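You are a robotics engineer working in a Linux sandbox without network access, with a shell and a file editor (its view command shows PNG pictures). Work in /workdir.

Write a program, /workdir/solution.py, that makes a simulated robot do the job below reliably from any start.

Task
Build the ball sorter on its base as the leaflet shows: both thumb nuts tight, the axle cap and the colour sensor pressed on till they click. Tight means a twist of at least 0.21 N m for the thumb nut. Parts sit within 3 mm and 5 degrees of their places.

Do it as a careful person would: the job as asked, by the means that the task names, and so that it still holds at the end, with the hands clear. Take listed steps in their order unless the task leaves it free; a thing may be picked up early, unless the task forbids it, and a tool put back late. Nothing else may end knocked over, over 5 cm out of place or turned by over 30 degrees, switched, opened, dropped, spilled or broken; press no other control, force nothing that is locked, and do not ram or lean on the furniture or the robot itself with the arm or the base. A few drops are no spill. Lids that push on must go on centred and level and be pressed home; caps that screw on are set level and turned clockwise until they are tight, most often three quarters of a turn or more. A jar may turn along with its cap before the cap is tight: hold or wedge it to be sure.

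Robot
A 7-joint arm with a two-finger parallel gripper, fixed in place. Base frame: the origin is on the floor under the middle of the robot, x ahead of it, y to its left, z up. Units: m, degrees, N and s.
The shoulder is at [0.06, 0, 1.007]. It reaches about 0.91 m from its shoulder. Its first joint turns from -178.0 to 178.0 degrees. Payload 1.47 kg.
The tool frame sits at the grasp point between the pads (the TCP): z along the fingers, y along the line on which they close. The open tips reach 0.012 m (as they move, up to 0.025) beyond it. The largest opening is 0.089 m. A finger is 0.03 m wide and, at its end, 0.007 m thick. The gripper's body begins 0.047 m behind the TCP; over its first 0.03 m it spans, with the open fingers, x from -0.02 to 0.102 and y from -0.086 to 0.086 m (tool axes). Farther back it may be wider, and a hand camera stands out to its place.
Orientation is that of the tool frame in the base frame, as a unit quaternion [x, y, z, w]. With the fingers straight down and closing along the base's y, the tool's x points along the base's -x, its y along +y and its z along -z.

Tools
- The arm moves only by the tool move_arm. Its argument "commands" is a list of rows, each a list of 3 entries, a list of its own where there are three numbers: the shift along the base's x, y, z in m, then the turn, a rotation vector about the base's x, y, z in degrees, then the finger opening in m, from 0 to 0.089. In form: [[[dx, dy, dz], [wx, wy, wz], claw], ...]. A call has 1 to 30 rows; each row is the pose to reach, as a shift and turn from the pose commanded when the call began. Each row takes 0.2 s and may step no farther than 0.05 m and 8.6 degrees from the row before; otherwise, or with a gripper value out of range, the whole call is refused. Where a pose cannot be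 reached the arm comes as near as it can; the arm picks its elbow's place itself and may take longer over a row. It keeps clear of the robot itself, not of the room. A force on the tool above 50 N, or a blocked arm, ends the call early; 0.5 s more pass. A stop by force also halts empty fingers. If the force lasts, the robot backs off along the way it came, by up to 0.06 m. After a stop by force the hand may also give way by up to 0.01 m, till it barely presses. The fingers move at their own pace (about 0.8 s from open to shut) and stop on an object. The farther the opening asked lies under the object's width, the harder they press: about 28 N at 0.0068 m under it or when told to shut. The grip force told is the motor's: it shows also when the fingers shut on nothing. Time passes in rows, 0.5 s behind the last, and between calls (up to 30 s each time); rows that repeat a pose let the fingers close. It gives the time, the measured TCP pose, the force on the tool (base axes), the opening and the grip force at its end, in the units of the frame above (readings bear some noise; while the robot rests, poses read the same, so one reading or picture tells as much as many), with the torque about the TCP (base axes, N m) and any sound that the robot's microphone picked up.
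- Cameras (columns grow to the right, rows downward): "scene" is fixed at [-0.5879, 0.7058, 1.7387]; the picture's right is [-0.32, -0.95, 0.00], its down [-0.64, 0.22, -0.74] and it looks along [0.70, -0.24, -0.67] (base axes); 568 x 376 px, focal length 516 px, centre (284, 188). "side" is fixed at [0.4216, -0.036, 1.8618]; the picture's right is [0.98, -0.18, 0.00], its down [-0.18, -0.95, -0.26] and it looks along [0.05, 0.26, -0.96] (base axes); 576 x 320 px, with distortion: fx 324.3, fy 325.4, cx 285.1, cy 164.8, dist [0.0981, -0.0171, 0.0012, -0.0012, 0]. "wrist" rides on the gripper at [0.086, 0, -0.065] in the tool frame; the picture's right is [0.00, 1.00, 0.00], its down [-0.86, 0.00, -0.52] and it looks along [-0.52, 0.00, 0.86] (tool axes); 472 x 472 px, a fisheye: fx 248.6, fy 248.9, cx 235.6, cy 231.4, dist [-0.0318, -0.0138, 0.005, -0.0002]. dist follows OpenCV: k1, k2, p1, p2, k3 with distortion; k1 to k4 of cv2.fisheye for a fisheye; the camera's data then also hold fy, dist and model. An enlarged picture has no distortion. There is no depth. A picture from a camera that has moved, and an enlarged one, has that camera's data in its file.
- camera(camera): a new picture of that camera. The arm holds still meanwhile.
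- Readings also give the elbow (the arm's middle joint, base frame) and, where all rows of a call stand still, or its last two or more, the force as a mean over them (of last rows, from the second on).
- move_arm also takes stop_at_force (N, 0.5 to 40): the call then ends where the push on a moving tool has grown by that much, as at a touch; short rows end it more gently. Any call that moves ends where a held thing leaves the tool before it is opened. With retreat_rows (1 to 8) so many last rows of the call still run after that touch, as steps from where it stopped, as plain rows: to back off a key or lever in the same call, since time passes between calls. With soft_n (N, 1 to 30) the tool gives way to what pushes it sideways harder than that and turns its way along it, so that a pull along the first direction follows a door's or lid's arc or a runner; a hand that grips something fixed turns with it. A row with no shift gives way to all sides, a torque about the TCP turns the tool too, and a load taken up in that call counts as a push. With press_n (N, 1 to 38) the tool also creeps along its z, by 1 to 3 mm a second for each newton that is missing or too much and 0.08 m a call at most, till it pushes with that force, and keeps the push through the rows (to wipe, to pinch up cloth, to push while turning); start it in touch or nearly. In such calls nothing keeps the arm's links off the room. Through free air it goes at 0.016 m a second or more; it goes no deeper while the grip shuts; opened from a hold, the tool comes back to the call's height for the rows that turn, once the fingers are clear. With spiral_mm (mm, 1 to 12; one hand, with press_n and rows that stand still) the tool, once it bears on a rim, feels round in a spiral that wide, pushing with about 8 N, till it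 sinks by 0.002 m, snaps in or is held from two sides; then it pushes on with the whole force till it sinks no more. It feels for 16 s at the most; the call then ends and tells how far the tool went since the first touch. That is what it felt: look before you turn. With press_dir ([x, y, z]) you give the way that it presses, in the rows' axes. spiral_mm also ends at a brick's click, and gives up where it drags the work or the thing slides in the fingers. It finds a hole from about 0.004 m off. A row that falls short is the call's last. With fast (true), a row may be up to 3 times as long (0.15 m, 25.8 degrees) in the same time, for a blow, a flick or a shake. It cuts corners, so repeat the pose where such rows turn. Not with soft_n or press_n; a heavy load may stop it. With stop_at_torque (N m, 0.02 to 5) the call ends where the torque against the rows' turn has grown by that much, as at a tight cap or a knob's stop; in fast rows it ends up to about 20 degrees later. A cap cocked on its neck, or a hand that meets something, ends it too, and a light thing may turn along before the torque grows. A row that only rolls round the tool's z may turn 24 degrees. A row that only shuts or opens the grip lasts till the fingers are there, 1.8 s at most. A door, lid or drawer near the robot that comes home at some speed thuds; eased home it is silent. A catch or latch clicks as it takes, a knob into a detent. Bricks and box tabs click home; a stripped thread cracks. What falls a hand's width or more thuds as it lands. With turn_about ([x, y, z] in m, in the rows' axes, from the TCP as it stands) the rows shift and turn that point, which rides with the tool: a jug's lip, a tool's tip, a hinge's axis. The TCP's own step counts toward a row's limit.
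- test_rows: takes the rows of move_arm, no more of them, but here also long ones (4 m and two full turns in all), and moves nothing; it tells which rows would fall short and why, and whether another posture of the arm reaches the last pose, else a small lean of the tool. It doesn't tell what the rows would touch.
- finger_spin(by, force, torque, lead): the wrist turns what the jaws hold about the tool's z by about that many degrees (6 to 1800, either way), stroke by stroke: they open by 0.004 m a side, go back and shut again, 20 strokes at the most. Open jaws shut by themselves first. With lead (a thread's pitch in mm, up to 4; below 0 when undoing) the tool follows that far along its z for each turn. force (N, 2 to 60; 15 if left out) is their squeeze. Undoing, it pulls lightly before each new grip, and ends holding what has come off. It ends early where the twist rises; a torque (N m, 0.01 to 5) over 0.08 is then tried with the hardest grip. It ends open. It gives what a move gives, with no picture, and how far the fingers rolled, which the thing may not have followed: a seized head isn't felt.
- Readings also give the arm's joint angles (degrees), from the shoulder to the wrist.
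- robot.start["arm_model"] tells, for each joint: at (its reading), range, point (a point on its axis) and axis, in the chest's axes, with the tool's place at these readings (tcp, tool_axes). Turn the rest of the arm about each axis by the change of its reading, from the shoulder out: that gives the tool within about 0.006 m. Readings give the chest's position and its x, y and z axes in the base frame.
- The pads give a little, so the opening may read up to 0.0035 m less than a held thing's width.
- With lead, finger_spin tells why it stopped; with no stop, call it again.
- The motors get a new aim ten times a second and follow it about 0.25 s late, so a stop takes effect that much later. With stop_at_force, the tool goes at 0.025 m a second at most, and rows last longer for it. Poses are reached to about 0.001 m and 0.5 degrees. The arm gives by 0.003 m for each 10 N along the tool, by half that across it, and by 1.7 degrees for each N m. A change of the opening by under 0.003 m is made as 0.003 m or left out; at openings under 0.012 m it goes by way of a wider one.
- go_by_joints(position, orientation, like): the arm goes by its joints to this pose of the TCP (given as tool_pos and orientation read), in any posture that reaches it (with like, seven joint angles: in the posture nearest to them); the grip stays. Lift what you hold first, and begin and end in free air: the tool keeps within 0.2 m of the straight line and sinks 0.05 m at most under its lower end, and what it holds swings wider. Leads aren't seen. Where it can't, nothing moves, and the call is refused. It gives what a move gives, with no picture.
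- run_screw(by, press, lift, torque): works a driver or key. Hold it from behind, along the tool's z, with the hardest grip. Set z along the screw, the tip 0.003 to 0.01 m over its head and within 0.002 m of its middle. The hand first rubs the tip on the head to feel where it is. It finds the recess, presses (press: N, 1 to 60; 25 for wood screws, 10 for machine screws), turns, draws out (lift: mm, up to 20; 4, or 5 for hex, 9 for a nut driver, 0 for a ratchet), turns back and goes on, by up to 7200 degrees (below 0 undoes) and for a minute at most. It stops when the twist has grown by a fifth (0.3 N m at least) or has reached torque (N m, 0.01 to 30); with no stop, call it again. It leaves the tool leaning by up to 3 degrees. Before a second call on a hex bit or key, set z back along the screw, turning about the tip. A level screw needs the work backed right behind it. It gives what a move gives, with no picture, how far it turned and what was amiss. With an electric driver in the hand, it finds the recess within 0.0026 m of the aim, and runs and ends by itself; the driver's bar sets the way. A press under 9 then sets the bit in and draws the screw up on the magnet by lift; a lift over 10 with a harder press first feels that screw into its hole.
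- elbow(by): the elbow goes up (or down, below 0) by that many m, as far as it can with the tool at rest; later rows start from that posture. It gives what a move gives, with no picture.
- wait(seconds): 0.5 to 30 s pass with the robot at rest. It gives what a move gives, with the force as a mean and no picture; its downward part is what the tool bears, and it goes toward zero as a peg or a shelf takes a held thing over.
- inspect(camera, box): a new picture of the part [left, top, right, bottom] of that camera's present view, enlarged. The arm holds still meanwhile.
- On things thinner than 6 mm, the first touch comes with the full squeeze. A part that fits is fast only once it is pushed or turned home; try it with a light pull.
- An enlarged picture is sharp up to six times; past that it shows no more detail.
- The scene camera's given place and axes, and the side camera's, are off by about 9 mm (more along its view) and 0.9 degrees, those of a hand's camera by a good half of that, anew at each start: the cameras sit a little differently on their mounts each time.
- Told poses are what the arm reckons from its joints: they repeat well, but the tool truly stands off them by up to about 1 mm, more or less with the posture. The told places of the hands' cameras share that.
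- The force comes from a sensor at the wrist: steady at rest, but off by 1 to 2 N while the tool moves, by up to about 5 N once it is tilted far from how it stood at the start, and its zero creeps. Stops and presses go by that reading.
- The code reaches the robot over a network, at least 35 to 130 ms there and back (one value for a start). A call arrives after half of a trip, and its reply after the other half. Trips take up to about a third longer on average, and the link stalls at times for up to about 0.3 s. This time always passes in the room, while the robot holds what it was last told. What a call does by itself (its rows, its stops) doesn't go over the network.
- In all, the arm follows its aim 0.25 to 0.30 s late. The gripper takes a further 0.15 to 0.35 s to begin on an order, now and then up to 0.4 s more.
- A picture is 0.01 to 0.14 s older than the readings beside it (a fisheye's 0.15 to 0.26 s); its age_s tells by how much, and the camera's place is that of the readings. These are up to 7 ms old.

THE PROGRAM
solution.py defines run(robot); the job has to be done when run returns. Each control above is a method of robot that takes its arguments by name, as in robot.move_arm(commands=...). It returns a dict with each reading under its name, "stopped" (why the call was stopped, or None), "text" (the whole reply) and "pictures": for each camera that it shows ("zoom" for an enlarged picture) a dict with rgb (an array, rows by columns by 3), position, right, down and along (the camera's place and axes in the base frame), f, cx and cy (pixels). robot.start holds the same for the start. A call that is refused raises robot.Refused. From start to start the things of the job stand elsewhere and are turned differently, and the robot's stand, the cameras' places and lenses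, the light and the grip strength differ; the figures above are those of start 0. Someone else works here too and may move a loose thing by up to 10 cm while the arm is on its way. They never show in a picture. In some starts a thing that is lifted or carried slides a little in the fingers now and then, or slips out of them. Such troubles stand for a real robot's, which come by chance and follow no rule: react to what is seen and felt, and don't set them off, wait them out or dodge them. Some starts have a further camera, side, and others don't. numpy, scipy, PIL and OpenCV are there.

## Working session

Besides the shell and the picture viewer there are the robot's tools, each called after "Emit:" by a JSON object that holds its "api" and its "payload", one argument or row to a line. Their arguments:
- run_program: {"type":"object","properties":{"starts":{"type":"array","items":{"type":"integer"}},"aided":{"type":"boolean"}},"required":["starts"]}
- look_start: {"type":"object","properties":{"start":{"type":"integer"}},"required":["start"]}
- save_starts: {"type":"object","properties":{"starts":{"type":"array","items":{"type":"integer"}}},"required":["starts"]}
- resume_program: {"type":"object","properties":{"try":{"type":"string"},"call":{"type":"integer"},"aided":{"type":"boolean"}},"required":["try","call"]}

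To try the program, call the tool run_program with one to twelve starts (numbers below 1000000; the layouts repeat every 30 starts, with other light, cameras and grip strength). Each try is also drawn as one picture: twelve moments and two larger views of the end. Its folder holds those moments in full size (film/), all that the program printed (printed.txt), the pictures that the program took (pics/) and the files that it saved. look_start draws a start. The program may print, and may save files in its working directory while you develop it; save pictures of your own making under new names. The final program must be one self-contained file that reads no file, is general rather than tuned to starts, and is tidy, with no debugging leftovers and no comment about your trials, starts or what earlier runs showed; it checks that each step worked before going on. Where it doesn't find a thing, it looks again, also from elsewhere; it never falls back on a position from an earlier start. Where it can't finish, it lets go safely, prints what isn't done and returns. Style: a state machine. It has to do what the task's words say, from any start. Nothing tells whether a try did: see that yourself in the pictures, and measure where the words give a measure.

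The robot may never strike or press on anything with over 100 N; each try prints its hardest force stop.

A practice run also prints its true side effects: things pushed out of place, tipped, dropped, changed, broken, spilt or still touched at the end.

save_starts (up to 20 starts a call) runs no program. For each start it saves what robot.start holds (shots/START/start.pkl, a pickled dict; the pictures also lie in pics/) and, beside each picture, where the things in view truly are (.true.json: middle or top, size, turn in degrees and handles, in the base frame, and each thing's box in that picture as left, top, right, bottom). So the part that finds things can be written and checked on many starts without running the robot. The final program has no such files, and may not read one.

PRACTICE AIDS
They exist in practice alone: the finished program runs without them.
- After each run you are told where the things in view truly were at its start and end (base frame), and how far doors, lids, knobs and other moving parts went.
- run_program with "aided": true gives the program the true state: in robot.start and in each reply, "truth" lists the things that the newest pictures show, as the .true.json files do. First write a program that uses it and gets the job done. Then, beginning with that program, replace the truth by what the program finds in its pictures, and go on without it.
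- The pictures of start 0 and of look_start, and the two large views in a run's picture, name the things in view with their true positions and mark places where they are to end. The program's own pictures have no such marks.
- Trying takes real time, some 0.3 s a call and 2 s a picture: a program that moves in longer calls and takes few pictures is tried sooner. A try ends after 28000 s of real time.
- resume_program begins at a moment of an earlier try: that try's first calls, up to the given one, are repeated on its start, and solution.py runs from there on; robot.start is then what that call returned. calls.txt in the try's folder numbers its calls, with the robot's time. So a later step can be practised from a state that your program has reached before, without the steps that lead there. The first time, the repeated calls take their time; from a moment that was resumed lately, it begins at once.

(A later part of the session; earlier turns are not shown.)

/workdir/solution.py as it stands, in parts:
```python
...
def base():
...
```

```bash
cd /workdir && cat dev/geo.py dev/sight.py
```

```text
import cv2
import numpy as np
from scipy.optimize import least_squares, linear_sum_assignment
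from scipy.spatial import ConvexHull
from scipy.spatial.transform import Rotation

MM = 0.001


def pose(shift=(0, 0, 0), yaw=0.0, turn=None):
    T = np.eye(4)
    T[:3, :3] = Rotation.from_rotvec((0, 0, yaw) if turn is None else turn, degrees=True).as_matrix()
    T[:3, 3] = shift
    return T


def apply(T, points):
    return np.asarray(points, float) @ T[:3, :3].T + T[:3, 3]


def inverse(T):
    return np.linalg.inv(T)


def unit(v):
    return v / (np.linalg.norm(v, axis=-1, keepdims=True) + 1e-12)


def wrap(angle, period=360.0):
    return (angle + period / 2) % period - period / 2


def heading(v):
    return float(np.degrees(np.arctan2(v[1], v[0])))


def slant(cosine):
    return float(np.degrees(np.arccos(np.clip(cosine, -1, 1))))


def angle_of(T):
    return slant((np.trace(T) - 2) / 2)


def raised(T, dz):
    return pose((0, 0, dz)) @ T


def about(frame, move):
    """The move, given along the axes of a frame, as seen from outside that frame."""
    return frame @ move @ inverse(frame)


def meeting(starts, ends):
    """The point nearest to the lines through each start and its end."""
    across = [np.eye(3) - np.outer(ray, ray) for ray in unit(np.subtract(ends, starts))]
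    return np.linalg.lstsq(np.vstack(across), np.concatenate([A @ end for A, end in zip(across, ends)]), rcond=0.02)[0]


class Shape:
    """A triangle mesh that knows the two face normals at each of its edges."""

    def __init__(self, points, faces, edges, normals):
        self.points, self.faces, self.edges, self.normals = points, faces, edges, normals
        self.sharp = np.sum(normals[:, 0] * normals[:, 1], axis=1) < 0.8
        self.clouds = {}

    def __add__(self, other):
        n = len(self.points)
        return Shape(np.vstack([self.points, other.points]), np.vstack([self.faces, other.faces + n]),
                     np.vstack([self.edges, other.edges + n]), np.vstack([self.normals, other.normals]))

    def moved(self, T):
        return Shape(apply(T, self.points), self.faces, self.edges, self.normals @ T[:3, :3].T)

    def at(self, x=0.0, y=0.0, z=0.0, yaw=0.0):
        return self.moved(pose(np.array([x, y, z]) * MM, yaw))

    def turned(self, yaw):
        return self.at(yaw=yaw)

    def triangles(self, T):
        return apply(T, self.points)[self.faces]

    def footings(self):
        """The directions that can point down while the shape lies still."""
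        corners = self.points[self.faces]
        volumes = np.linalg.det(corners)
        centre = volumes @ corners.sum(axis=1) / 4 / volumes.sum()
        normals, offsets = np.split(ConvexHull(self.points).equations, [3], axis=1)
        feet = centre - normals * (normals @ centre[:, None] + offsets)
        depths = -(normals @ self.points.T + offsets)
        wide = [np.ptp(self.points[depth < 0.0003], axis=0).max() > depth.max() / 8 for depth in depths]
        return normals[((normals @ feet.T + offsets).max(axis=0) < 0.00002) & wide]

    def cloud(self, spacing=0.002):
        """Points all over the surface."""
        if spacing not in self.clouds:
            patches = []
            for corners in self.points[self.faces]:
                lengths = np.linalg.norm(np.roll(corners, 1, 0) - np.roll(corners, 2, 0), axis=1)
                a, b, c = np.roll(corners, -lengths.argmin(), 0)
                s, t = (np.linspace(0, 1, int(n / spacing) + 2) for n in (lengths.max(), lengths.min()))
                patches.append((a + s[:, None, None] * (b - a + t[:, None] * (c - b))).reshape(-1, 3))
            points = np.vstack(patches)
            cells = np.round(points / spacing * 2).astype(np.int64) @ (1, 1 << 20, 1 << 40)
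            self.clouds[spacing] = points[np.unique(cells, return_index=True)[1]]
        return self.clouds[spacing]


def loft(rings, hollow=False):
    """Skins counter-clockwise rings (mm) from the bottom up; a hollow body returns to its first ring."""
    m, n = len(rings), len(rings[0])
    points, faces = np.vstack(rings) * MM, []
    for r in range(m if hollow else m - 1):
        a, b = r * n, (r + 1) % m * n
        for i in range(n):
            j = (i + 1) % n
            faces += [(a + i, a + j, b + j), (a + i, b + j, b + i)]
    if not hollow:
        cap = [f for i in range(n // 2 - 1) for f in ((i, i + 1, n - 2 - i), (i, n - 2 - i, n - 1 - i))]
        faces += [f[::-1] for f in cap] + [tuple(k + (m - 1) * n for k in f) for f in cap]
    faces = np.array(faces)
    corner = points[faces]
    normal = np.cross(corner[:, 1] - corner[:, 0], corner[:, 2] - corner[:, 0])
    if not hollow:
        ends = normal[-2 * len(cap):].reshape(2, -1, 3)
        ends[:] = ends.sum(axis=1, keepdims=True)
    normal = unit(normal)
    sides = {}
    for face, nrm in zip(faces.tolist(), normal):
        for k in range(3):
            sides.setdefault(tuple(sorted((face[k], face[k - 1]))), []).append(nrm)
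    edges = [e for e, s in sides.items() if len(s) == 2 and s[0] @ s[1] < 0.9995]
    return Shape(points, faces, np.array(edges), np.array([sides[e] for e in edges]))


def circle(radius, z, n=36):
    a = np.arange(n) * 2 * np.pi / n
    return np.stack([radius * np.cos(a), radius * np.sin(a), np.full(n, float(z))], axis=1)


def rectangle(length, width, z):
    return np.array([(sx * length / 2, sy * width / 2, z) for sx, sy in ((1, -1), (1, 1), (-1, 1), (-1, -1))], float)


def lathe(profile, hollow=False, n=36):
    return loft([circle(r, z, n) for r, z in profile], hollow)


def tube(outer, inner, z0, z1, n=36):
    return lathe([(outer, z0), (outer, z1), (inner, z1), (inner, z0)], True, n)


def block(length, width, z0, z1):
    return loft([rectangle(length, width, z0), rectangle(length, width, z1)])


def peg(side, z0, z1, chamfer):
    tip = side - 2 * chamfer
    return loft([rectangle(side, side, z0), rectangle(side, side, z1 - chamfer), rectangle(tip, tip, z1)])


def mark(ring, facing=1.0):
    """A flat outline, such as the mouth of a hole, on a face that looks up (1) or down (-1)."""
    n = len(ring)
    return Shape(ring * MM, np.zeros((0, 3), int), np.array([(i, (i + 1) % n) for i in range(n)]),
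                 np.tile([[0, 0, facing], [0, 0, 0]], (n, 1, 1)))


class Picture:
    """A picture without distortion; `told` is the camera's pose as the robot gives it."""

    def __init__(self, data):
        self.rgb = data["rgb"]
        self.f, self.centre = data["f"], np.array([data["cx"], data["cy"]]) - 0.5
        self.size = np.array(self.rgb.shape[1::-1])
        self.told = pose(data["position"])
        self.told[:3, :3] = Rotation.from_matrix(np.stack([data["right"], data["down"], data["along"]], 1)).as_matrix()
        self.camera = self.told
        self.tone = cv2.GaussianBlur(np.log(self.rgb.astype(np.float32) + 40), (0, 0), 0.9)
        self.tool, self.blockers, self.maps = None, [], {}

    def pixels(self, local):
        return local[..., :2] / np.maximum(local[..., 2:], 1e-3) * self.f + self.centre

    def project(self, points):
        return self.pixels(apply(inverse(self.camera), points))

    def rays(self, uv):
        uv = np.asarray(uv, float)
        return np.concatenate([(uv - self.centre) / self.f, np.ones(uv.shape[:-1] + (1,))], -1) @ self.camera[:3, :3].T

    def on_plane(self, uv, z):
        ray = self.rays(uv)
        return self.camera[:3, 3] + ray * (z - self.camera[2, 3]) / np.minimum(ray[..., 2:], -1e-3)

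    def hidden(self, local, triangles):
        """Tells which points lie behind any of the triangles (all in the camera's frame)."""
        normal = np.cross(triangles[:, 1] - triangles[:, 0], triangles[:, 2] - triangles[:, 0])
        reach = np.sum(normal * triangles[:, 0], axis=1)
        flat, uv = self.pixels(triangles), self.pixels(local)
        use = (reach < 0) & (flat.max(1) > uv.min(0)).all(1) & (flat.min(1) < uv.max(0)).all(1)
        triangles, normal, reach = triangles[use], normal[use], reach[use]
        inside = np.ones((len(local), len(triangles)), bool)
        for k in range(3):
            inside &= local @ np.cross(triangles[:, k - 1], triangles[:, k]).T <= 0
        return (inside & ((local * (1 - 0.0006 / local[:, 2:])) @ normal.T < reach)).any(1)

    def outline(self, shape, T, spacing):
        """Samples the visible edges of a shape: which edge, where on it, the pixel and the edge's normal there."""
        to_camera = inverse(self.camera)
        V = apply(to_camera @ T, shape.points)
        a, b = V[shape.edges[:, 0]], V[shape.edges[:, 1]]
        front = np.einsum("eki,ei->ek", shape.normals @ (to_camera @ T)[:3, :3].T, a + b) < 0
        rim = front[:, 0] != front[:, 1]
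        shown = np.flatnonzero((rim | (shape.sharp & front.any(1))) & (a[:, 2] > 0.02) & (b[:, 2] > 0.02))
        run = self.pixels(b[shown]) - self.pixels(a[shown])
        length = np.linalg.norm(run, axis=1) + 1e-9
        ends = np.cumsum(length)
        spot = np.arange(spacing / 2, ends[-1] if len(ends) else 0, spacing)
        k = np.searchsorted(ends, spot)
        edge, t = shown[k], 1 - (ends[k] - spot) / length[k]
        local = a[edge] + (b[edge] - a[edge]) * t[:, None]
        uv, normal = self.pixels(local), unit(run[k])[:, ::-1] * (1, -1)
        keep = np.flatnonzero(((uv > 3) & (uv < self.size - 4)).all(1))
        if len(keep):
            triangles = [V[shape.faces]] + [apply(to_camera, tri) for tri in self.blockers]
            keep = keep[~self.hidden(local[keep], np.vstack(triangles))]
        return edge[keep], t[keep], uv[keep], normal[keep]

    def slopes(self, uv, normal, reach):
        """The change of colour across each sample, at whole pixels up to `reach` on either side."""
        if not len(uv):
            return np.zeros((0, 2 * reach + 3))
        steps = np.arange(-reach - 2, reach + 3)[None, :, None]
        profile = 0
        for side in (-2, 0, 2):
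            at = ((uv + side * normal[:, ::-1] * (1, -1))[:, None] + steps * normal[:, None]).astype(np.float32)
            profile = profile + cv2.remap(self.tone, at[..., 0], at[..., 1], cv2.INTER_LINEAR,
                                          borderMode=cv2.BORDER_REPLICATE) / 3
        change = profile[:, 2:] - profile[:, :-2]
        grey = change.mean(2, keepdims=True)
        return np.sqrt(grey[..., 0] ** 2 + 3 * np.mean((change - grey) ** 2, axis=2))

    def match(self, uv, normal, reach):
        """Finds the likeliest picture edge across each sample: its offset and a weight."""
        slope = self.slopes(uv, normal, reach)
        mid = slope[:, 1:-1]
        offsets = np.arange(-reach, reach + 1)
        strength = np.where((mid >= slope[:, :-2]) & (mid > slope[:, 2:]), mid ** 2 / (mid ** 2 + 0.05 ** 2), 0)
        best = np.argmax(strength * np.exp(-(offsets / (reach + 0.5)) ** 2), axis=1)
        rows = np.arange(len(uv))
        left, top, right = (slope[rows, best + k] for k in range(3))
        fine = np.clip((left - right) / (2 * np.minimum(left - 2 * top + right, -1e-6)), -0.5, 0.5)
        offset, weight = offsets[best] + fine, strength[rows, best]
        if reach <= 4:
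            gap = (uv + offset[:, None] * normal)[:, None] - uv[None]
            across = np.abs(np.sum(gap * normal[None], axis=2))
            rival = (np.sum(gap ** 2, axis=2) - across ** 2 < 9) & (np.abs(normal @ normal.T) > 0.9)
            weight[(rival & (across < np.abs(offset)[:, None] - 0.6)).any(1)] = 0
        return offset, weight
from geo import *
from arm import *

BINS = 8


def edge_maps(picture, shrink):
    """For each of eight directions, how clearly the picture has an edge that way near each pixel."""
    if shrink not in picture.maps:
        tone = cv2.resize(picture.tone, None, fx=1 / shrink, fy=1 / shrink, interpolation=cv2.INTER_AREA)
        grey = tone.mean(2, keepdims=True)
        tone = np.dstack([grey, tone - grey])
        gx, gy = cv2.Sobel(tone, -1, 1, 0) / 4, cv2.Sobel(tone, -1, 0, 1) / 4
        xx, xy, yy = (gx * gx).sum(2), (gx * gy).sum(2), (gy * gy).sum(2)
        power, direction = xx + yy, 0.5 * np.arctan2(2 * xy, xx - yy)
        maps = []
        for k in range(BINS):
            response = power / (power + 0.06 ** 2) * np.cos(direction - k * np.pi / BINS) ** 8
            maps.append(cv2.GaussianBlur(cv2.dilate(response.astype(np.float32), np.ones((3, 3))), (0, 0), 0.8))
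        picture.maps[shrink] = np.array(maps) - 0.5 * cv2.blur(np.mean(maps, axis=0), (9, 9))
    return picture.maps[shrink]


def search(picture, shape, guesses, span, grain=0.001, plane=(0, 0, 1), focus=None):
    """Slides the outline of each guessed pose up to `span` within a plane; returns (score, pose), best first.

    `focus` weighs the picture's edges, pixel by pixel.
    """
    middle = (shape.points.min(0) + shape.points.max(0)) / 2
    eye = picture.camera[:3, 3]
    pixel = np.linalg.norm(apply(guesses[0], middle) - eye) / picture.f
    shrink = int(np.clip(round(grain / pixel), 1, 6))
    reach = int(span / pixel / shrink) + 1
    maps = edge_maps(picture, shrink)
    if focus is not None:
        maps = maps * cv2.resize(focus, maps.shape[:0:-1], interpolation=cv2.INTER_AREA)
    maps = np.pad(maps, ((0, 0), (reach, reach), (reach, reach)))
    spacing = 2.0 * shrink if span < 0.005 else max(2.0 * shrink, np.ptp(shape.points, axis=0).max() / pixel / 28)
    found = []
    for T in guesses:
        _, _, uv, normal = picture.outline(shape, T, spacing)
        if len(uv) < 12:
            continue
        bins = np.round(np.arctan2(normal[:, 1], normal[:, 0]) / np.pi * BINS).astype(int) % BINS
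        total = np.zeros((2 * reach + 1,) * 2, np.float32)
        for (u, v), k in zip(((uv + 0.5) // shrink).astype(int).clip(0, picture.size // shrink - 1), bins):
            total += maps[k, v:v + 2 * reach + 1, u:u + 2 * reach + 1]
        row, column = np.unravel_index(total.argmax(), total.shape)
        centre = apply(T, middle)
        ray = picture.rays(picture.project(centre) + shrink * np.array([column - reach, row - reach]))
        shift = eye + ray * ((centre - eye) @ plane) / (ray @ plane) - centre
        found.append((total.max() / (len(uv) + 4), pose(shift) @ T))
    return sorted(found, key=lambda item: -item[0])


def small_move(x):
    """The pose for a shift in mm and a turn in degrees."""
    return pose(x[:3] * MM, turn=x[3:6])


def align(pictures, shape, placement, spread, reaches, first=None):
    """Fits a shape's edges to the pictures' edges.

    placement(x) gives the shape's pose and the cameras' poses for parameters x, expected within `spread` of zero.
    """
    spread = np.maximum(np.asarray(spread, float), 1e-4)
    x = np.zeros(len(spread)) if first is None else first
    for reach in reaches:
        T, cameras = placement(x)
        samples = []
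        for picture, camera in zip(pictures, cameras):
            picture.camera = camera
            edge, t, uv, normal = picture.outline(shape, T, 4)
            offset, weight = picture.match(uv, normal, reach)
            ends = shape.points[shape.edges[edge]]
            samples.append((ends[:, 0] + (ends[:, 1] - ends[:, 0]) * t[:, None], normal,
                            np.sum(uv * normal, axis=1) + offset, weight))

        def misses(y):
            body, eyes = placement(y)
            return np.concatenate([np.sum(p.pixels(apply(inverse(eye) @ body, points)) * normal, axis=1) - goal
                                   for p, eye, (points, normal, goal, _) in zip(pictures, eyes, samples)])

        miss = misses(x)
        jacobian = np.stack([(misses(x + 0.01 * e) - miss) / 0.01 if s > 1e-3 else 0 * miss
                             for e, s in zip(np.eye(len(x)), spread)], axis=1)
        trust, step = np.concatenate([s[3] for s in samples]), np.zeros(len(x))
        for scale in (1.0, 0.6, 0.4, 0.3, 0.25, 0.25):
            weight = 0.3 * trust / (1 + ((miss + jacobian @ step) / (reach * scale)) ** 2) ** 2
            step = -np.linalg.solve(jacobian.T @ (jacobian * weight[:, None]) + np.diag(spread ** -2),
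                                    jacobian.T @ (weight * miss) + x / spread ** 2)
        x = x + step
    for picture, camera in zip(pictures, placement(x)[1]):
        picture.camera = camera
    return x


def refine(pictures, shape, T, spread, reaches=(8, 5, 3, 3, 2), frame=None):
    """Improves a pose; `spread` is its doubt in mm and degrees along the axes of `frame`."""
    frame = pose(T[:3, 3]) if frame is None else frame
    cameras, local = [p.camera for p in pictures], inverse(frame) @ T
    x = align(pictures, shape, lambda y: (frame @ small_move(y) @ local, cameras), spread, reaches)
    return frame @ small_move(x) @ local


def support(picture, shape, T):
    """The share of a shape's visible outline that the picture bears out."""
    _, _, uv, normal = picture.outline(shape, T, 3)
    offset, weight = picture.match(uv, normal, 2)
    return float(np.sum(weight * np.exp(-(offset / 1.5) ** 2)) / (len(uv) + 10))


class Eye:
    """The hand camera."""

    def __init__(self, robot, arm):
        self.robot, self.arm = robot, arm
        if "wrist" not in robot.start["pictures"]: return  #D
        self.lens = robot.start["pictures"]["wrist"]
        self.mounts = [inverse(arm.pose) @ Picture(self.lens).told]
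        self.correction = np.eye(4)

    @property
    def told_mount(self):
        mount = np.median(self.mounts, axis=0)
        mount[:3, :3] = Rotation.from_matrix(np.array(self.mounts)[:, :3, :3]).mean().as_matrix()
        return mount

    @property
    def mount(self):
        return self.told_mount @ self.correction

    def stand(self, point, distance, yaw, pitch=0.0):
        """The tool pose from which the point lies on the camera's axis."""
        T = hand_pose((0, 0, 0), yaw, pitch)
        return pose(point - apply(T @ self.mount, (0, 0, distance))) @ T

    def vantage(self, point, distance, turn, slope, allowed):
        """A tool pose within easy reach from which the camera looks at the point, about `slope` off the plumb line."""
        plumb = np.degrees(np.arctan2(-self.mount[0, 2], self.mount[2, 2]))
        poses = [self.stand(point, distance * farther, bearing(point) + turn * share, plumb - slope + lean)
                 for farther in (1, 1.2, 1.4) for share in (1, 0.6, 0.3, 0) for lean in sorted(range(-50, 36, 5), key=abs)]
        best = next((T for T in poses if easy(T) and allowed(T)), None)
        return min(poses, key=lambda T: (not allowed(T), stretch(T))) if best is None else best

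    def look(self, point, half):
        """An enlarged picture that spans `half` to either side of the point."""
        local = apply(inverse(self.arm.pose @ self.mount), point)
        depth = max(local[2], 0.03)
        corners = (local[:2] + half * np.array([(-1, -1), (-1, 1), (1, -1), (1, 1)])) / depth
        lens = self.lens
        matrix = np.array([[lens["f"], 0, lens["cx"]], [0, lens["fy"], lens["cy"]], [0, 0, 1.0]])
        uv = cv2.fisheye.distortPoints(corners[None], matrix, np.asarray(lens["dist"], float))[0]
        size = np.array(lens["rgb"].shape[1::-1])
        box = np.r_[np.clip(uv.min(0), 0, size - 40), np.clip(uv.max(0), 40, size)]
        reply = self.robot.inspect(camera="wrist", box=box.round().astype(int).tolist())
        picture = Picture(reply["pictures"]["zoom"])
        picture.truth = reply.get("truth")  #D
        if len(self.mounts) < 30:
            self.mounts.append(inverse(self.arm.pose) @ picture.told)
        picture.camera = picture.told @ self.correction
        picture.tool = picture.told @ inverse(self.told_mount)
        picture.blockers = [hand_triangles(picture.tool, self.arm.opening)]
        return picture

    def calibrate(self, pictures, shape, T, height_doubt):
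        """Finds how the camera really sits, and the pose of the shape that all pictures show."""
        def placement(x):
            correction = self.correction @ small_move(x[6:12])
            return (T @ small_move(x[:6]),
                    [pose(x[12 + 3 * k:15 + 3 * k] * MM) @ p.told @ correction for k, p in enumerate(pictures)])

        def misses(scaled):
            body, cameras = placement(scaled * spread)
            return np.concatenate([scaled] + [(p.pixels(apply(inverse(camera) @ body, marks)) - uv).ravel()
                                              for p, camera, uv in zip(pictures, cameras, seen)])

        marks, seen = shape.points[:8], []
        for p in pictures:
            p.camera = p.told @ self.correction
            alone = refine([p], shape, search(p, shape, [T], 0.035, 0.0015)[0][1], (5, 5, 10, 1, 1, 2))
            seen.append(p.project(apply(alone, marks)))
        spread = np.r_[10, 10, height_doubt, 0, 0, 5, 6, 6, 6, 1, 1, 1, np.full(3 * len(pictures), 0.3)]
        first = least_squares(misses, np.zeros(len(spread)), loss="soft_l1").x * spread
        x = align(pictures, shape, placement, spread, (4, 3, 3, 2), first)
        T = placement(x)[0]
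        self.correction = self.correction @ small_move(x[6:12])
        return T
```

```bash
cd /workdir && cat dev/find.py; cat dev/offline.py tmp/g1.py tmp/g2.py
```

```text
from sight import *
from kit import *

HUES = {"yellow": (9, 60), "orange": (-13, 9), "red": (-60, -13), "green": (80, 135), "teal": (135, 168), "blue": (168, 240)}
FOUND, SURE = 0.25, 0.6


def tint(rgb):
    """Warmth, greenness and brightness; the first two hardly change with light and shade."""
    red, green, blue = np.moveaxis(np.log(rgb + np.float32(8)), -1, 0)
    return np.stack([red - blue, green - (red + blue) / 2, (red + green + blue) / 3], axis=-1)


class Palette:
    """Sorts pixels by colour, with the bare base as grey and the table round it as the background."""

    def __init__(self, pictures, base):
        grid = np.mgrid[-0.2:0.2:0.004, -0.2:0.12:0.004].reshape(2, -1).T
        beyond = np.max(np.abs(grid - (0, -0.042)) - (0.128, 0.112), axis=1)
        colours, places = [], []
        for p in pictures:
            uv = p.project(apply(base, np.c_[grid, np.where(beyond < 0, 0, -BASE_HEIGHT)])).round().astype(int)
            inside = ((uv >= 0) & (uv < p.size)).all(1)
            colours.append(p.rgb[uv[inside, 1], uv[inside, 0]])
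            places.append(beyond[inside])
        colours, places = np.vstack(colours), np.concatenate(places)
        self.grey = np.median(tint(colours[(places < -0.008) & (colours.max(1) < 235)]), axis=0)
        self.table = np.median(tint(colours[places > 0.012]), axis=0)

    def masks(self, picture):
        if "colours" not in picture.maps:
            shade = tint(cv2.GaussianBlur(picture.rgb.astype(np.float32), (0, 0), 1.0))
            warm, green = np.moveaxis(shade[..., :2] - self.grey[:2], -1, 0)
            vivid, hue = np.hypot(warm, green) > 0.3, wrap(np.degrees(np.arctan2(green, warm)) - 90) + 90
            table = np.linalg.norm(shade[..., :2] - self.table[:2], axis=-1) < 0.085
            light = shade[..., 2] - (np.median(shade[table, 2]) if table.any() else self.table[2])
            masks = {name: vivid & (hue >= low) & (hue < high) for name, (low, high) in HUES.items()}
            plain = ~vivid & ~table
            masks.update(table=table, grey=plain, white=plain & (light > 0),
                         black=(plain & (light < 0.25)) | (~vivid & (light < -0.8)), mixed=plain | masks["yellow"])
            picture.maps["colours"] = masks
        return picture.maps["colours"]


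def silhouette(picture, triangles):
    mask = np.zeros(picture.rgb.shape[:2], np.uint8)
    local = apply(inverse(picture.camera), triangles)
    front = np.sum(np.cross(local[:, 1] - local[:, 0], local[:, 2] - local[:, 0]) * local[:, 0], axis=1) < 0
    for corners in picture.pixels(local[front & (local[..., 2].min(1) > 0.005)]).clip(-9000, 9000):
        cv2.fillConvexPoly(mask, (corners * 16).astype(np.int32), 1, shift=4)
    return mask.view(bool)


def grown(mask, pixels):
    side = 2 * max(int(round(pixels)), 1) + 1
    return cv2.dilate(mask.view(np.uint8), np.ones((side, side), np.uint8)).view(bool)


def pixel_size(picture, point):
    return max(apply(inverse(picture.camera), point)[2], 0.03) / picture.f


def screened(picture):
    """The pixels taken up by the hand and by other known things that stand in the way."""
    if picture.maps.get("blockers") is not picture.blockers:
        picture.maps.update(blockers=picture.blockers, screened=silhouette(picture, np.vstack(picture.blockers)))
    return picture.maps["screened"]


def rate(picture, palette, kind, T, scenery):
    """How well a picture bears out a part at T (0 to 1); None where too little of it is in view."""
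    uv = picture.project(apply(T, kind.shape.points))
    if np.mean(((uv > 2) & (uv < picture.size - 3)).all(1)) < (0.5 if kind is DECK else 0.9):
        return None
    triangles = kind.rough.triangles(T)
    upward = unit(np.cross(triangles[:, 1] - triangles[:, 0], triangles[:, 2] - triangles[:, 0]))[:, 2] > 0.3
    body, top = silhouette(picture, triangles), silhouette(picture, triangles[upward])
    if not top.any() or screened(picture)[body].mean() > 0.25:
        return None
    pixel = pixel_size(picture, T[:3, 3])
    mask = palette.masks(picture)[kind.colour]
    around = grown(body, 0.006 / pixel) & ~grown(body, 0.002 / pixel) & ~screened(picture) & ~scenery
    light = picture.tone.mean(2)
    alike = mask[around] & (np.abs(light[around] - np.median(light[top])) < 0.45)
    fill, spill = mask[top & ~screened(picture)].mean(), alike.sum() / (around.sum() + 1)
    return support(picture, detail(picture, kind, T), T) * fill * (1 - spill) ** 2


def blobs(picture, mask, table, kind, z):
    """Spots where a patch of about the part's size stands out in the mask, with bare table near."""
    pixel = pixel_size(picture, picture.on_plane(picture.size / 2, z))
    half = np.sqrt(kind.size[0] * kind.size[1]) / 2 / pixel
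    shrink = max(half / 4, 1.0)
    small = cv2.resize(np.dstack([mask, table]).astype(np.float32), None, fx=1 / shrink, fy=1 / shrink,
                       interpolation=cv2.INTER_AREA)
    inner, outer = (cv2.GaussianBlur(small, (0, 0), k * half / shrink, borderType=cv2.BORDER_CONSTANT) for k in (0.7, 1.6))
    response = (inner - outer)[..., 0]
    peaks = np.argwhere((response > 0.2) & (response >= cv2.dilate(response, np.ones((7, 7)))) & (outer[..., 1] > 0.15))
    return [picture.on_plane((peak[::-1] + 0.5) * shrink - 0.5, z) for peak in peaks]


def turnings(kind, rest, point):
    """The part in the resting pose `rest` with its middle over the point, in every heading that looks different."""
    period = 360 if rest[2, 2] ** 2 < 0.99 else 0 if kind.round else kind.period
    turned = [pose(yaw=yaw) @ rest for yaw in np.arange(0, period or 1, np.clip(0.55 / kind.size.max(), 4, 15))]
    return [pose(np.r_[(point - apply(T, kind.middle))[:2], 0]) @ T for T in turned]


def fit_near(picture, kind, point, rest):
    """The best fits of a part that lies in the resting pose `rest` with its middle near the point."""
    length = kind.size.max()
    found = search(picture, kind.rough, turnings(kind, rest, point), 0.01 + 0.25 * length, 0.0007 + length / 130)
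    return [refit([picture], kind, T, kind is DECK) for score, T in found[:3] if score > max(0.25, 0.85 * found[0][0])]


def likely_points(pictures, focus, kind, grid):
    """The few points of a grid round which all pictures show the most edges in focus."""
    score = np.ones(len(grid))
    for picture, weight in zip(pictures, focus):
        edges = edge_maps(picture, 2).max(0).clip(0) * cv2.resize(weight, None, fx=0.5, fy=0.5) ** 2
        density = cv2.GaussianBlur(edges, (0, 0), 0.4 * kind.size.mean() / pixel_size(picture, grid.mean(0)) / 2,
                                   borderType=cv2.BORDER_CONSTANT)
        u, v = (picture.project(grid) / 2).astype(int).clip(0, np.array(density.shape[::-1]) - 1).T
        score *= density[v, u] + 0.01
    points, least = [], 0.15 * score.max()
    while len(points) < 3 and score.max() > least:
        points.append(grid[score.argmax()])
        score[np.linalg.norm(grid - points[-1], axis=1) < 0.6 * kind.size.max()] = 0
    return points


def fit_any(pictures, focus, kind, point):
    """The best fits of a part in any attitude with its middle near the point."""
    length = kind.size.max()
    span, grain = 0.01 + 0.25 * length, 0.0007 + length / 130
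    guesses = [raised(T, point[2] - apply(T, kind.middle)[2]) for tilt in kind.tilts for T in turnings(kind, tilt, point)]
    fits = []
    for _, T in search(pictures[0], kind.rough, guesses, span, grain, focus=focus[0])[:120]:
        views = [search(p, kind.rough, [T], span, grain, focus=weight) for p, weight in zip(pictures, focus)]
        if all(views):
            middle = meeting([p.camera[:3, 3] for p in pictures], [apply(view[0][1], kind.middle) for view in views])
            fits.append((sum(view[0][0] for view in views), pose(middle - apply(T, kind.middle)) @ T))
    fits.sort(key=lambda fit: -fit[0])
    return [refit(pictures, kind, refit(pictures, kind, T, True), True) for _, T in fits[:8]]


def novelty(pictures, focus, kind, T):
    """How much of a part's outline lies in focus."""
    weights = [weight[tuple(p.outline(kind.rough, T, 4)[2].round().astype(int).T[::-1])] for p, weight in zip(pictures, focus)]
    return np.concatenate(weights + [[0]]).mean()


def detail(picture, kind, T):
    """The part's shape as finely as the picture can show it."""
    return kind.shape if pixel_size(picture, T[:3, 3]) < 0.0005 else kind.rough


def polish(pictures, kind, T, doubt, frame, reaches=(4, 3, 2)):
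    """Refines a part's pose; a gear is first turned to match its teeth."""
    sharpest = min(pictures, key=lambda picture: pixel_size(picture, T[:3, 3]))
    shape = detail(sharpest, kind, T)
    if shape is not kind.rough:
        turned = [T @ pose(yaw=kind.period * k / 5) for k in range(-2, 3)]
        T = search(sharpest, shape, turned, 0.0015, 0.0003, frame[:3, 2])[0][1]
    return refine(pictures, shape, T, doubt, reaches, frame)


def refit(pictures, kind, T, free=False):
    """Improves the pose of a loose part; unless it is `free`, it keeps its height and its slant."""
    doubt = (4, 4, 6, 4, 4, 4) if free else (3, 3, 0, 0, 0, 6 if kind.period or T[2, 2] ** 2 < 0.99 else 0)
    return polish(pictures, kind, T, doubt, pose(apply(T, kind.middle)), (8, 5, 3, 3, 2) if free else (4, 3, 2))


def as_seen(picture, kind, T):
    """The pose shifted by the little that the arm's own error displaces things in one picture."""
    return refine([picture], detail(picture, kind, T), T, (0.5, 0.5, 0, 0, 0, 0), (3, 2))


def nudge(picture, kind, T, span=0.004):
    """Finds a part that should lie within `span` of T."""
    found = search(picture, kind.rough, [T], span, 0.0005)
    return refit([picture], kind, found[0][1]) if found else T


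def find_held(picture, kind, expected, pads):
    """Where a part sits between the pads: as expected, slid a little, or swung right round. Returns (support, pose)."""
    def fit(lengths, swings, rolls, span, doubt):
        level = hand_pose(pads[:3, 3], heading(pads[:, 1]) + 90)
        guesses = [about(pads, pose((0, 0, dz), turn=(0, swing, 0))) @ about(level, pose(turn=(roll, 0, 0))) @ expected
                   for dz in lengths for swing in swings for roll in rolls]
        fits = [T for _, T in search(picture, kind.rough, guesses, span, 0.0004 + 0.0004 * (span > 0.01), pads[:3, 2])]
        fits = fits[:3 + len(guesses) // 100]
        for _ in range(1 + (span > 0.01)):
            fits = [polish([picture], kind, T, doubt, pads, (10, 6, 4, 3, 2)) for T in fits]
        return max(((support(picture, kind.shape, T), T) for T in fits), key=lambda fit: fit[0], default=(0, expected))

    best = fit([0], [0], [0], 0.003, (1, 0.5, 0.15, 0.2, 0.4, 1))
    slid = fit((0, 0.002, 0.004, 0.007), (0, -3, 3, -6, 6, -10, 10, -15, 15, -21, 21), [0], 0.005, (1, 0.5, 1, 0.2, 3, 1))
    picture.stages = [best, slid]  #D
    best = slid if slid[0] > best[0] + 0.08 else best
    if best[0] < 0.6:
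        swung = fit((0, 0.005, 0.01), range(-48, 49, 6), range(-24, 25, 6), 0.014, (3, 2, 3, 4, 4, 3))
        picture.stages.append(swung)  #D
        best = swung if swung[0] > best[0] + 0.15 else best
    return best
import sys,glob,pickle,time; sys.path.insert(0,'/workdir/dev')
from plan import *
from mont import montage
def room_of(run,step):
    S=pickle.load(open(f'/workdir/runs/{run}/state{step:02d}.pkl','rb')); pal=Palette.__new__(Palette); pal.__dict__.update(S['pal'])
    r=Room(S['base'],pal); r.table=S['table']; r.leaflet=S['leaflet']; r.stand=S['stand']; r.fitted={STEPS[i]:T for i,T in S['fitted'].items()}
    r.spots=[[Sighting(STEPS[e[0]].kind,e[1],e[2],e[3] if len(e)>3 else STEPS[e[0]].kind is DECK) for e in spot] for spot in S['spots']]
    return r
def pic(f):
    D=pickle.load(open(f,'rb')); p=Picture.__new__(Picture); p.__dict__.update(D['pic']); p.maps={}
    p.tone=cv2.GaussianBlur(np.log(p.rgb.astype(np.float32)+40),(0,0),0.9); p.info=D; p.name=f.split('/')[-1][:-4]
    return p
def pics(run,pat): return [pic(f) for f in sorted(glob.glob(f'/workdir/runs/{run}/dbg/{pat}.pkl'))]
def delta(A,B):
    D=inverse(A)@B
    return '(%.1f %.1f %.1f | %.1f %.1f %.1f)'%(*(D[:3,3]*1000),*Rotation.from_matrix(D[:3,:3]).as_rotvec(degrees=True))
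def draw(p,items):
    im=(255*(p.rgb/255.)**0.7).astype(np.uint8)
    for shape,T in items:
        for u in p.outline(shape,T,4)[2]: im[int(round(u[1])),int(round(u[0])):int(round(u[0]))+2]=(255,0,255)
    return im
def show(ims,cols=4,scale=0.7,names=None): montage(ims,cols,'/workdir/tmp/a.png',scale,names,gain=False)
import sys; sys.path.insert(0,'/workdir/dev')
from offline import *
run,step,pat,kind=sys.argv[1],int(sys.argv[2]),sys.argv[3],STEPS[int(sys.argv[2])].kind
r=room_of(run,step); P=pics(run,pat); p=P[-1]; r.base=p.info['base']
T=min(p.info['poses'],key=lambda T:np.linalg.norm(p.project(apply(T,kind.middle))-p.size/2))
part=Sighting(kind,T,0.7,True); r.spots=[sp for sp in r.spots if sp[0].kind is not kind]+[[part]]
rel=(r.relief(part,[part]),r.relief(part))
print('at',apply(inverse(r.base),part.middle).round(3),'axis',(T[:3,2]).round(2),'axis heading vs bearing',round(wrap(heading(T[:,2])-bearing(part.middle))),'r',round(radius(part.middle),2),'room',rel[1].room(part.middle))
G=grasps(part,[*kind.grips,*kind.spare],partial(laying,kind),*rel)
print(len(G))
for g in G[:6]: print('cost %.1f lean %.0f roll %.0f'%(g.cost,slant(-g.tool[2,2]),wrist_turn(g.tool)),'ends tilt %.0f'%slant((laying(kind,g.held,g.width)[1]@g.held)[2,2]))
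import sys; sys.path.insert(0,'/workdir/dev')
from offline import *
r=room_of('033_start0',0); r.spots=[]; r.stand=np.zeros((0,3)); r.leaflet=None
r.fixtures=lambda: []
for kind in dict.fromkeys(s.kind for s in STEPS):
    if kind is DECK or kind.name.startswith(('green','blue')): continue
    for rest in kind.rests[1:]:
        out=[]
        for yaw in range(0,360,45):
            T=turnings(kind,raised(rest,r.table),polar(0.48,0,0))[0]; T=about(pose(polar(0.48,0,0)),pose(yaw=yaw))@T
            part=Sighting(kind,T,0.7); rel=(r.relief(None,[part]),r.relief())
            G=grasps(part,[*kind.grips,*kind.spare],partial(laying,kind),*rel)
            def end(g):
                U=laying(kind,g.held,g.width)[1]@g.held; f=kind.footings[np.argmin(kind.footings@U[2,:3])]; return slant(-f[2])
            out.append('%3.0f/%-2.0f'%(end(G[0]),G[0].cost)+('*%.0f/%.0f'%min((end(g),g.cost) for g in G) if min(end(g) for g in G)<end(G[0])-5 else '') if G else ' none ')
        print('%-14s %3.0f:'%(kind.name,slant(rest[2,2])),' '.join(out),flush=True)
```

```bash
cd /workdir && cat > dev/head.txt <<'EOF'
"""Builds the ball sorter on its base, part by part in the leaflet's order.

The hand camera is calibrated on the base. Parts are found by fitting models of their edges to its pictures: on the
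table, between the fingers and at their places. Grasps and paths are checked against a height map of all that is
known to stand on the table. The class Job, at the end, is the state machine that ties this together.

Poses are 4 x 4 matrices in metres, angles are degrees, and the parts' drawings are given in millimetres.
"""
EOF
python3 dev/build.py final && wc -l solution.py && python3 -m pyflakes solution.py 2>&1 | head; grep -n "log(\|DEV\|pickle\|truth\|#D" solution.py | head; awk 'length>130' solution.py | wc -l; awk 'length>120' solution.py | wc -l; cp solution.py tmp/sol_final_a.py
```

```text
1964 solution.py
python3.13: No module named pyflakes
194:        self.tone = cv2.GaussianBlur(np.log(self.rgb.astype(np.float32) + 40), (0, 0), 0.9)
851:    red, green, blue = np.moveaxis(np.log(rgb + np.float32(8)), -1, 0)
9
60
```

Emit:
{"api": "run_program", "payload": {
  "starts": [103,111,119,124]
}}

```text
start 103: the program ran to its end; ended at 1313 s after 533 calls; force stops 0; side effects: none; picture: runs/035_start103/film.png
truly, at the start (base frame, m): motor middle [0.347, 0.101, 0.763], turned 90.0 degrees; small gear middle [0.414, 0.359, 0.75], turned -18.0 degrees; large gear middle [0.325, 0.173, 0.761], turned 150.0 degrees; chute middle [0.379, 0.46, 0.769], turned 99.0 degrees; catch cup middle [0.415, -0.512, 0.754], turned 97.0 degrees; chute middle [0.463, 0.254, 0.769], turned 96.0 degrees; catch cup middle [0.473, -0.258, 0.754], turned 7.0 degrees; chute middle [0.545, 0.265, 0.769], turned 71.0 degrees; catch cup middle [0.386, -0.387, 0.754], turned -111.0 degrees; pillar middle [0.414, 0.152, 0.771], turned 84.0 degrees; pillar middle [0.333, 0.362, 0.771], turned -25.0 degrees; deck plate middle [0.597, -0.411, 0.765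], turned 3.0 degrees; pocket disc middle [0.586, 0.15, 0.754], turned -85.0 degrees; feed tube middle [0.397, -0.271, 0.763], turned -157.0 degrees; hopper middle [0.675, -0.021, 0.761], turned -111.0 degrees; sensor bracket middle [0.629, -0.209, 0.76], turned -173.0 degrees
truly, at the end (base frame, m): motor middle [0.557, -0.069, 0.775], turned 90.0 degrees; small gear middle [0.557, -0.069, 0.791], turned -42.0 degrees; large gear middle [0.515, -0.069, 0.802], turned 112.0 degrees; chute middle [0.471, -0.017, 0.781], turned 130.0 degrees; catch cup middle [0.433, 0.026, 0.766], turned 122.0 degrees; chute middle [0.447, -0.07, 0.781], turned -180.0 degrees; catch cup middle [0.39, -0.07, 0.766], turned 22.0 degrees; chute middle [0.471, -0.121, 0.781], turned -130.0 degrees; catch cup middle [0.435, -0.166, 0.766], turned -32.0 degrees; pillar middle [0.513, 0.029, 0.783], turned 54.0 degrees; pillar middle [0.515, -0.167, 0.783], turned -100.0 degrees; deck plate middle [0.524, -0.069, 0.825], turned -90.0 degrees; pocket disc middle [0.515, -0.069, 0.837], turned -100.0 degrees; feed tube middle [0.561, -0.035, 0.845], turned -145.0 degrees; hopper middle [0.548, -0.044, 0.877], turned -149.0 degrees; sensor bracket middle [0.574, -0.11, 0.842], turned 145.0 degrees

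start 111: the program ran to its end; ended at 1590 s after 611 calls; force stops 0; side effects: none; picture: runs/035_start111/film.png
truly, at the start (base frame, m): motor middle [0.212, 0.498, 0.763], turned 95.0 degrees; small gear middle [0.153, 0.68, 0.75], turned -12.0 degrees; large gear middle [0.113, 0.458, 0.761], turned -156.0 degrees; chute middle [0.156, 0.547, 0.769], turned 4.0 degrees; catch cup middle [0.412, 0.174, 0.754], turned 53.0 degrees; chute middle [0.263, 0.708, 0.769], turned 106.0 degrees; catch cup middle [0.56, 0.166, 0.754], turned -128.0 degrees; chute middle [0.285, 0.443, 0.769], turned 13.0 degrees; catch cup middle [0.537, 0.087, 0.754], turned 76.0 degrees; pillar middle [0.209, 0.383, 0.771], turned -70.0 degrees; pillar middle [0.176, 0.731, 0.771], turned -119.0 degrees; deck plate middle [0.755, 0.192, 0.765], turned -32.0 degrees; pocket disc middle [0.359, 0.568, 0.754], turned -163.0 degrees; feed tube middle [0.77, -0.034, 0.763], turned 65.0 degrees; hopper middle [0.045, 0.577, 0.761], turned 135.0 degrees; sensor bracket middle [0.487, 0.612, 0.76], turned -52.0 degrees
truly, at the end (base frame, m): motor middle [0.514, 0.416, 0.775], turned -45.0 degrees; small gear middle [0.515, 0.417, 0.791], turned -47.0 degrees; large gear middle [0.484, 0.386, 0.802], turned 176.0 degrees; chute middle [0.417, 0.392, 0.781], turned 175.0 degrees; catch cup middle [0.36, 0.396, 0.766], turned 32.0 degrees; chute middle [0.437, 0.338, 0.781], turned -135.0 degrees; catch cup middle [0.396, 0.297, 0.766], turned -96.0 degrees; chute middle [0.491, 0.319, 0.781], turned -85.0 degrees; catch cup middle [0.496, 0.262, 0.766], turned 142.0 degrees; pillar middle [0.416, 0.455, 0.783], turned -99.0 degrees; pillar middle [0.554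, 0.316, 0.783], turned -163.0 degrees; deck plate middle [0.491, 0.393, 0.825], turned -45.0 degrees; pocket disc middle [0.485, 0.386, 0.837], turned -145.0 degrees; feed tube middle [0.494, 0.444, 0.845], turned -100.0 degrees; hopper middle [0.491, 0.428, 0.877], turned 95.0 degrees; sensor bracket middle [0.555, 0.399, 0.842], turned -170.0 degrees

start 119: the program ran to its end; ended at 1292 s after 527 calls; force stops 0; side effects: none; picture: runs/035_start119/film.png
truly, at the start (base frame, m): motor middle [0.462, 0.135, 0.763], turned -150.0 degrees; small gear middle [0.525, 0.12, 0.75], turned -178.0 degrees; large gear middle [0.317, 0.074, 0.761], turned -49.0 degrees; chute middle [0.467, 0.038, 0.769], turned 180.0 degrees; catch cup middle [0.356, -0.369, 0.754], turned -6.0 degrees; chute middle [0.678, 0.245, 0.769], turned -61.0 degrees; catch cup middle [0.29, -0.239, 0.754], turned 1.0 degrees; chute middle [0.539, 0.308, 0.769], turned -122.0 degrees; catch cup middle [0.341, -0.636, 0.754], turned -95.0 degrees; pillar middle [0.37, 0.216, 0.771], turned -8.0 degrees; pillar middle [0.395, 0.043, 0.771], turned 87.0 degrees; deck plate middle [0.576, -0.496, 0.765], turned -90.0 degrees; pocket disc middle [0.415, 0.32, 0.754], turned 11.0 degrees; feed tube middle [0.428, -0.416, 0.763], turned -172.0 degrees; hopper middle [0.569, 0.186, 0.761], turned -168.0 degrees; sensor bracket middle [0.671, 0.107, 0.76], turned 15.0 degrees
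truly, at the end (base frame, m): motor middle [0.558, -0.171, 0.775], turned 180.0 degrees; small gear middle [0.557, -0.171, 0.791], turned 139.0 degrees; large gear middle [0.515, -0.17, 0.802], turned -93.0 degrees; chute middle [0.472, -0.119, 0.781], turned 130.0 degrees; catch cup middle [0.435, -0.075, 0.766], turned 5.0 degrees; chute middle [0.448, -0.171, 0.781], turned -180.0 degrees; catch cup middle [0.39, -0.171, 0.766], turned 30.0 degrees; chute middle [0.472, -0.222, 0.781], turned -130.0 degrees; catch cup middle [0.434, -0.267, 0.766], turned -165.0 degrees; pillar middle [0.515, -0.269, 0.783], turned -72.0 degrees; pillar middle [0.515, -0.073, 0.783], turned 72.0 degrees; deck plate middle [0.525, -0.171, 0.825], turned -90.0 degrees; pocket disc middle [0.515, -0.17, 0.837], turned -10.0 degrees; feed tube middle [0.563, -0.138, 0.845], turned -145.0 degrees; hopper middle [0.549, -0.148, 0.877], turned 166.0 degrees; sensor bracket middle [0.575, -0.213, 0.842], turned 145.0 degrees

start 124: the program ran to its end; ended at 1416 s after 562 calls; force stops 0; side effects: none; picture: runs/035_start124/film.png
truly, at the start (base frame, m): motor middle [0.217, 0.441, 0.763], turned -121.0 degrees; small gear middle [0.105, 0.619, 0.75], turned -101.0 degrees; large gear middle [0.161, 0.511, 0.761], turned -112.0 degrees; chute middle [0.578, 0.506, 0.769], turned 119.0 degrees; catch cup middle [0.758, 0.018, 0.754], turned 29.0 degrees; chute middle [0.318, 0.499, 0.769], turned 56.0 degrees; catch cup middle [0.304, 0.261, 0.754], turned -5.0 degrees; chute middle [0.372, 0.456, 0.769], turned 21.0 degrees; catch cup middle [0.621, -0.03, 0.754], turned 98.0 degrees; pillar middle [0.295, 0.409, 0.771], turned 178.0 degrees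; pillar middle [0.182, 0.609, 0.771], turned 157.0 degrees; deck plate middle [0.796, 0.197, 0.765], turned 150.0 degrees; pocket disc middle [0.412, 0.592, 0.754], turned -43.0 degrees; feed tube middle [0.56, 0.045, 0.763], turned 30.0 degrees; hopper middle [0.261, 0.669, 0.761], turned 115.0 degrees; sensor bracket middle [0.502, 0.532, 0.76], turned -132.0 degrees
truly, at the end (base frame, m): motor middle [0.55, 0.38, 0.775], turned -135.0 degrees; small gear middle [0.55, 0.381, 0.791], turned -147.0 degrees; large gear middle [0.52, 0.35, 0.802], turned -154.0 degrees; chute middle [0.453, 0.356, 0.781], turned 175.0 degrees; catch cup middle [0.395, 0.362, 0.766], turned 39.0 degrees; chute middle [0.473, 0.302, 0.781], turned -135.0 degrees; catch cup middle [0.432, 0.262, 0.766], turned -18.0 degrees; chute middle [0.526, 0.283, 0.781], turned -85.0 degrees; catch cup middle [0.531, 0.226, 0.766], turned 179.0 degrees; pillar middle [0.45, 0.419, 0.783], turned 163.0 degrees; pillar middle [0.589, 0.281, 0.783], turned 111.0 degrees; deck plate middle [0.528, 0.357, 0.825], turned -45.0 degrees; pocket disc middle [0.52, 0.35, 0.837], turned -55.0 degrees; feed tube middle [0.531, 0.407, 0.845], turned -100.0 degrees; hopper middle [0.528, 0.391, 0.877], turned 76.0 degrees; sensor bracket middle [0.592, 0.363, 0.842], turned -171.0 degrees
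```

```bash
cd /workdir; for r in runs/035*; do echo $r; cat $r/printed.txt | head -5; done; ls runs/035_start103; head -c 600 runs/035_start103/calls.txt
```

```text
runs/035_start103
runs/035_start111
runs/035_start119
runs/035_start124
calls.txt
film
film.png
pics
printed.txt
solution.py
1 1.2 s move_arm
2 4.6 s go_by_joints
3 8.2 s move_arm
4 8.3 s inspect
5 14.4 s move_arm
6 14.4 s inspect
7 17.9 s move_arm
8 17.9 s inspect
9 20.8 s move_arm
10 20.8 s inspect
11 23.6 s move_arm
12 23.7 s inspect
13 26.9 s move_arm
14 27.0 s inspect
15 38.0 s move_arm
16 39.6 s move_arm
17 41.9 s move_arm
18 44.2 s move_arm
19 47.1 s move_arm
20 48.3 s move_arm
21 48.4 s inspect
22 50.6 s move_arm
23 52.6 s move_arm
24 58.3 s move_arm
25 60.3 s move_arm
26 62.9 s go_by_joints
27 63.7 s move_arm
28 65.8 s move_arm
29 65.8 s inspect
30 70.2 s move_arm
31 71.2 s move_arm
32 71.2 s inspect
33 73.
```

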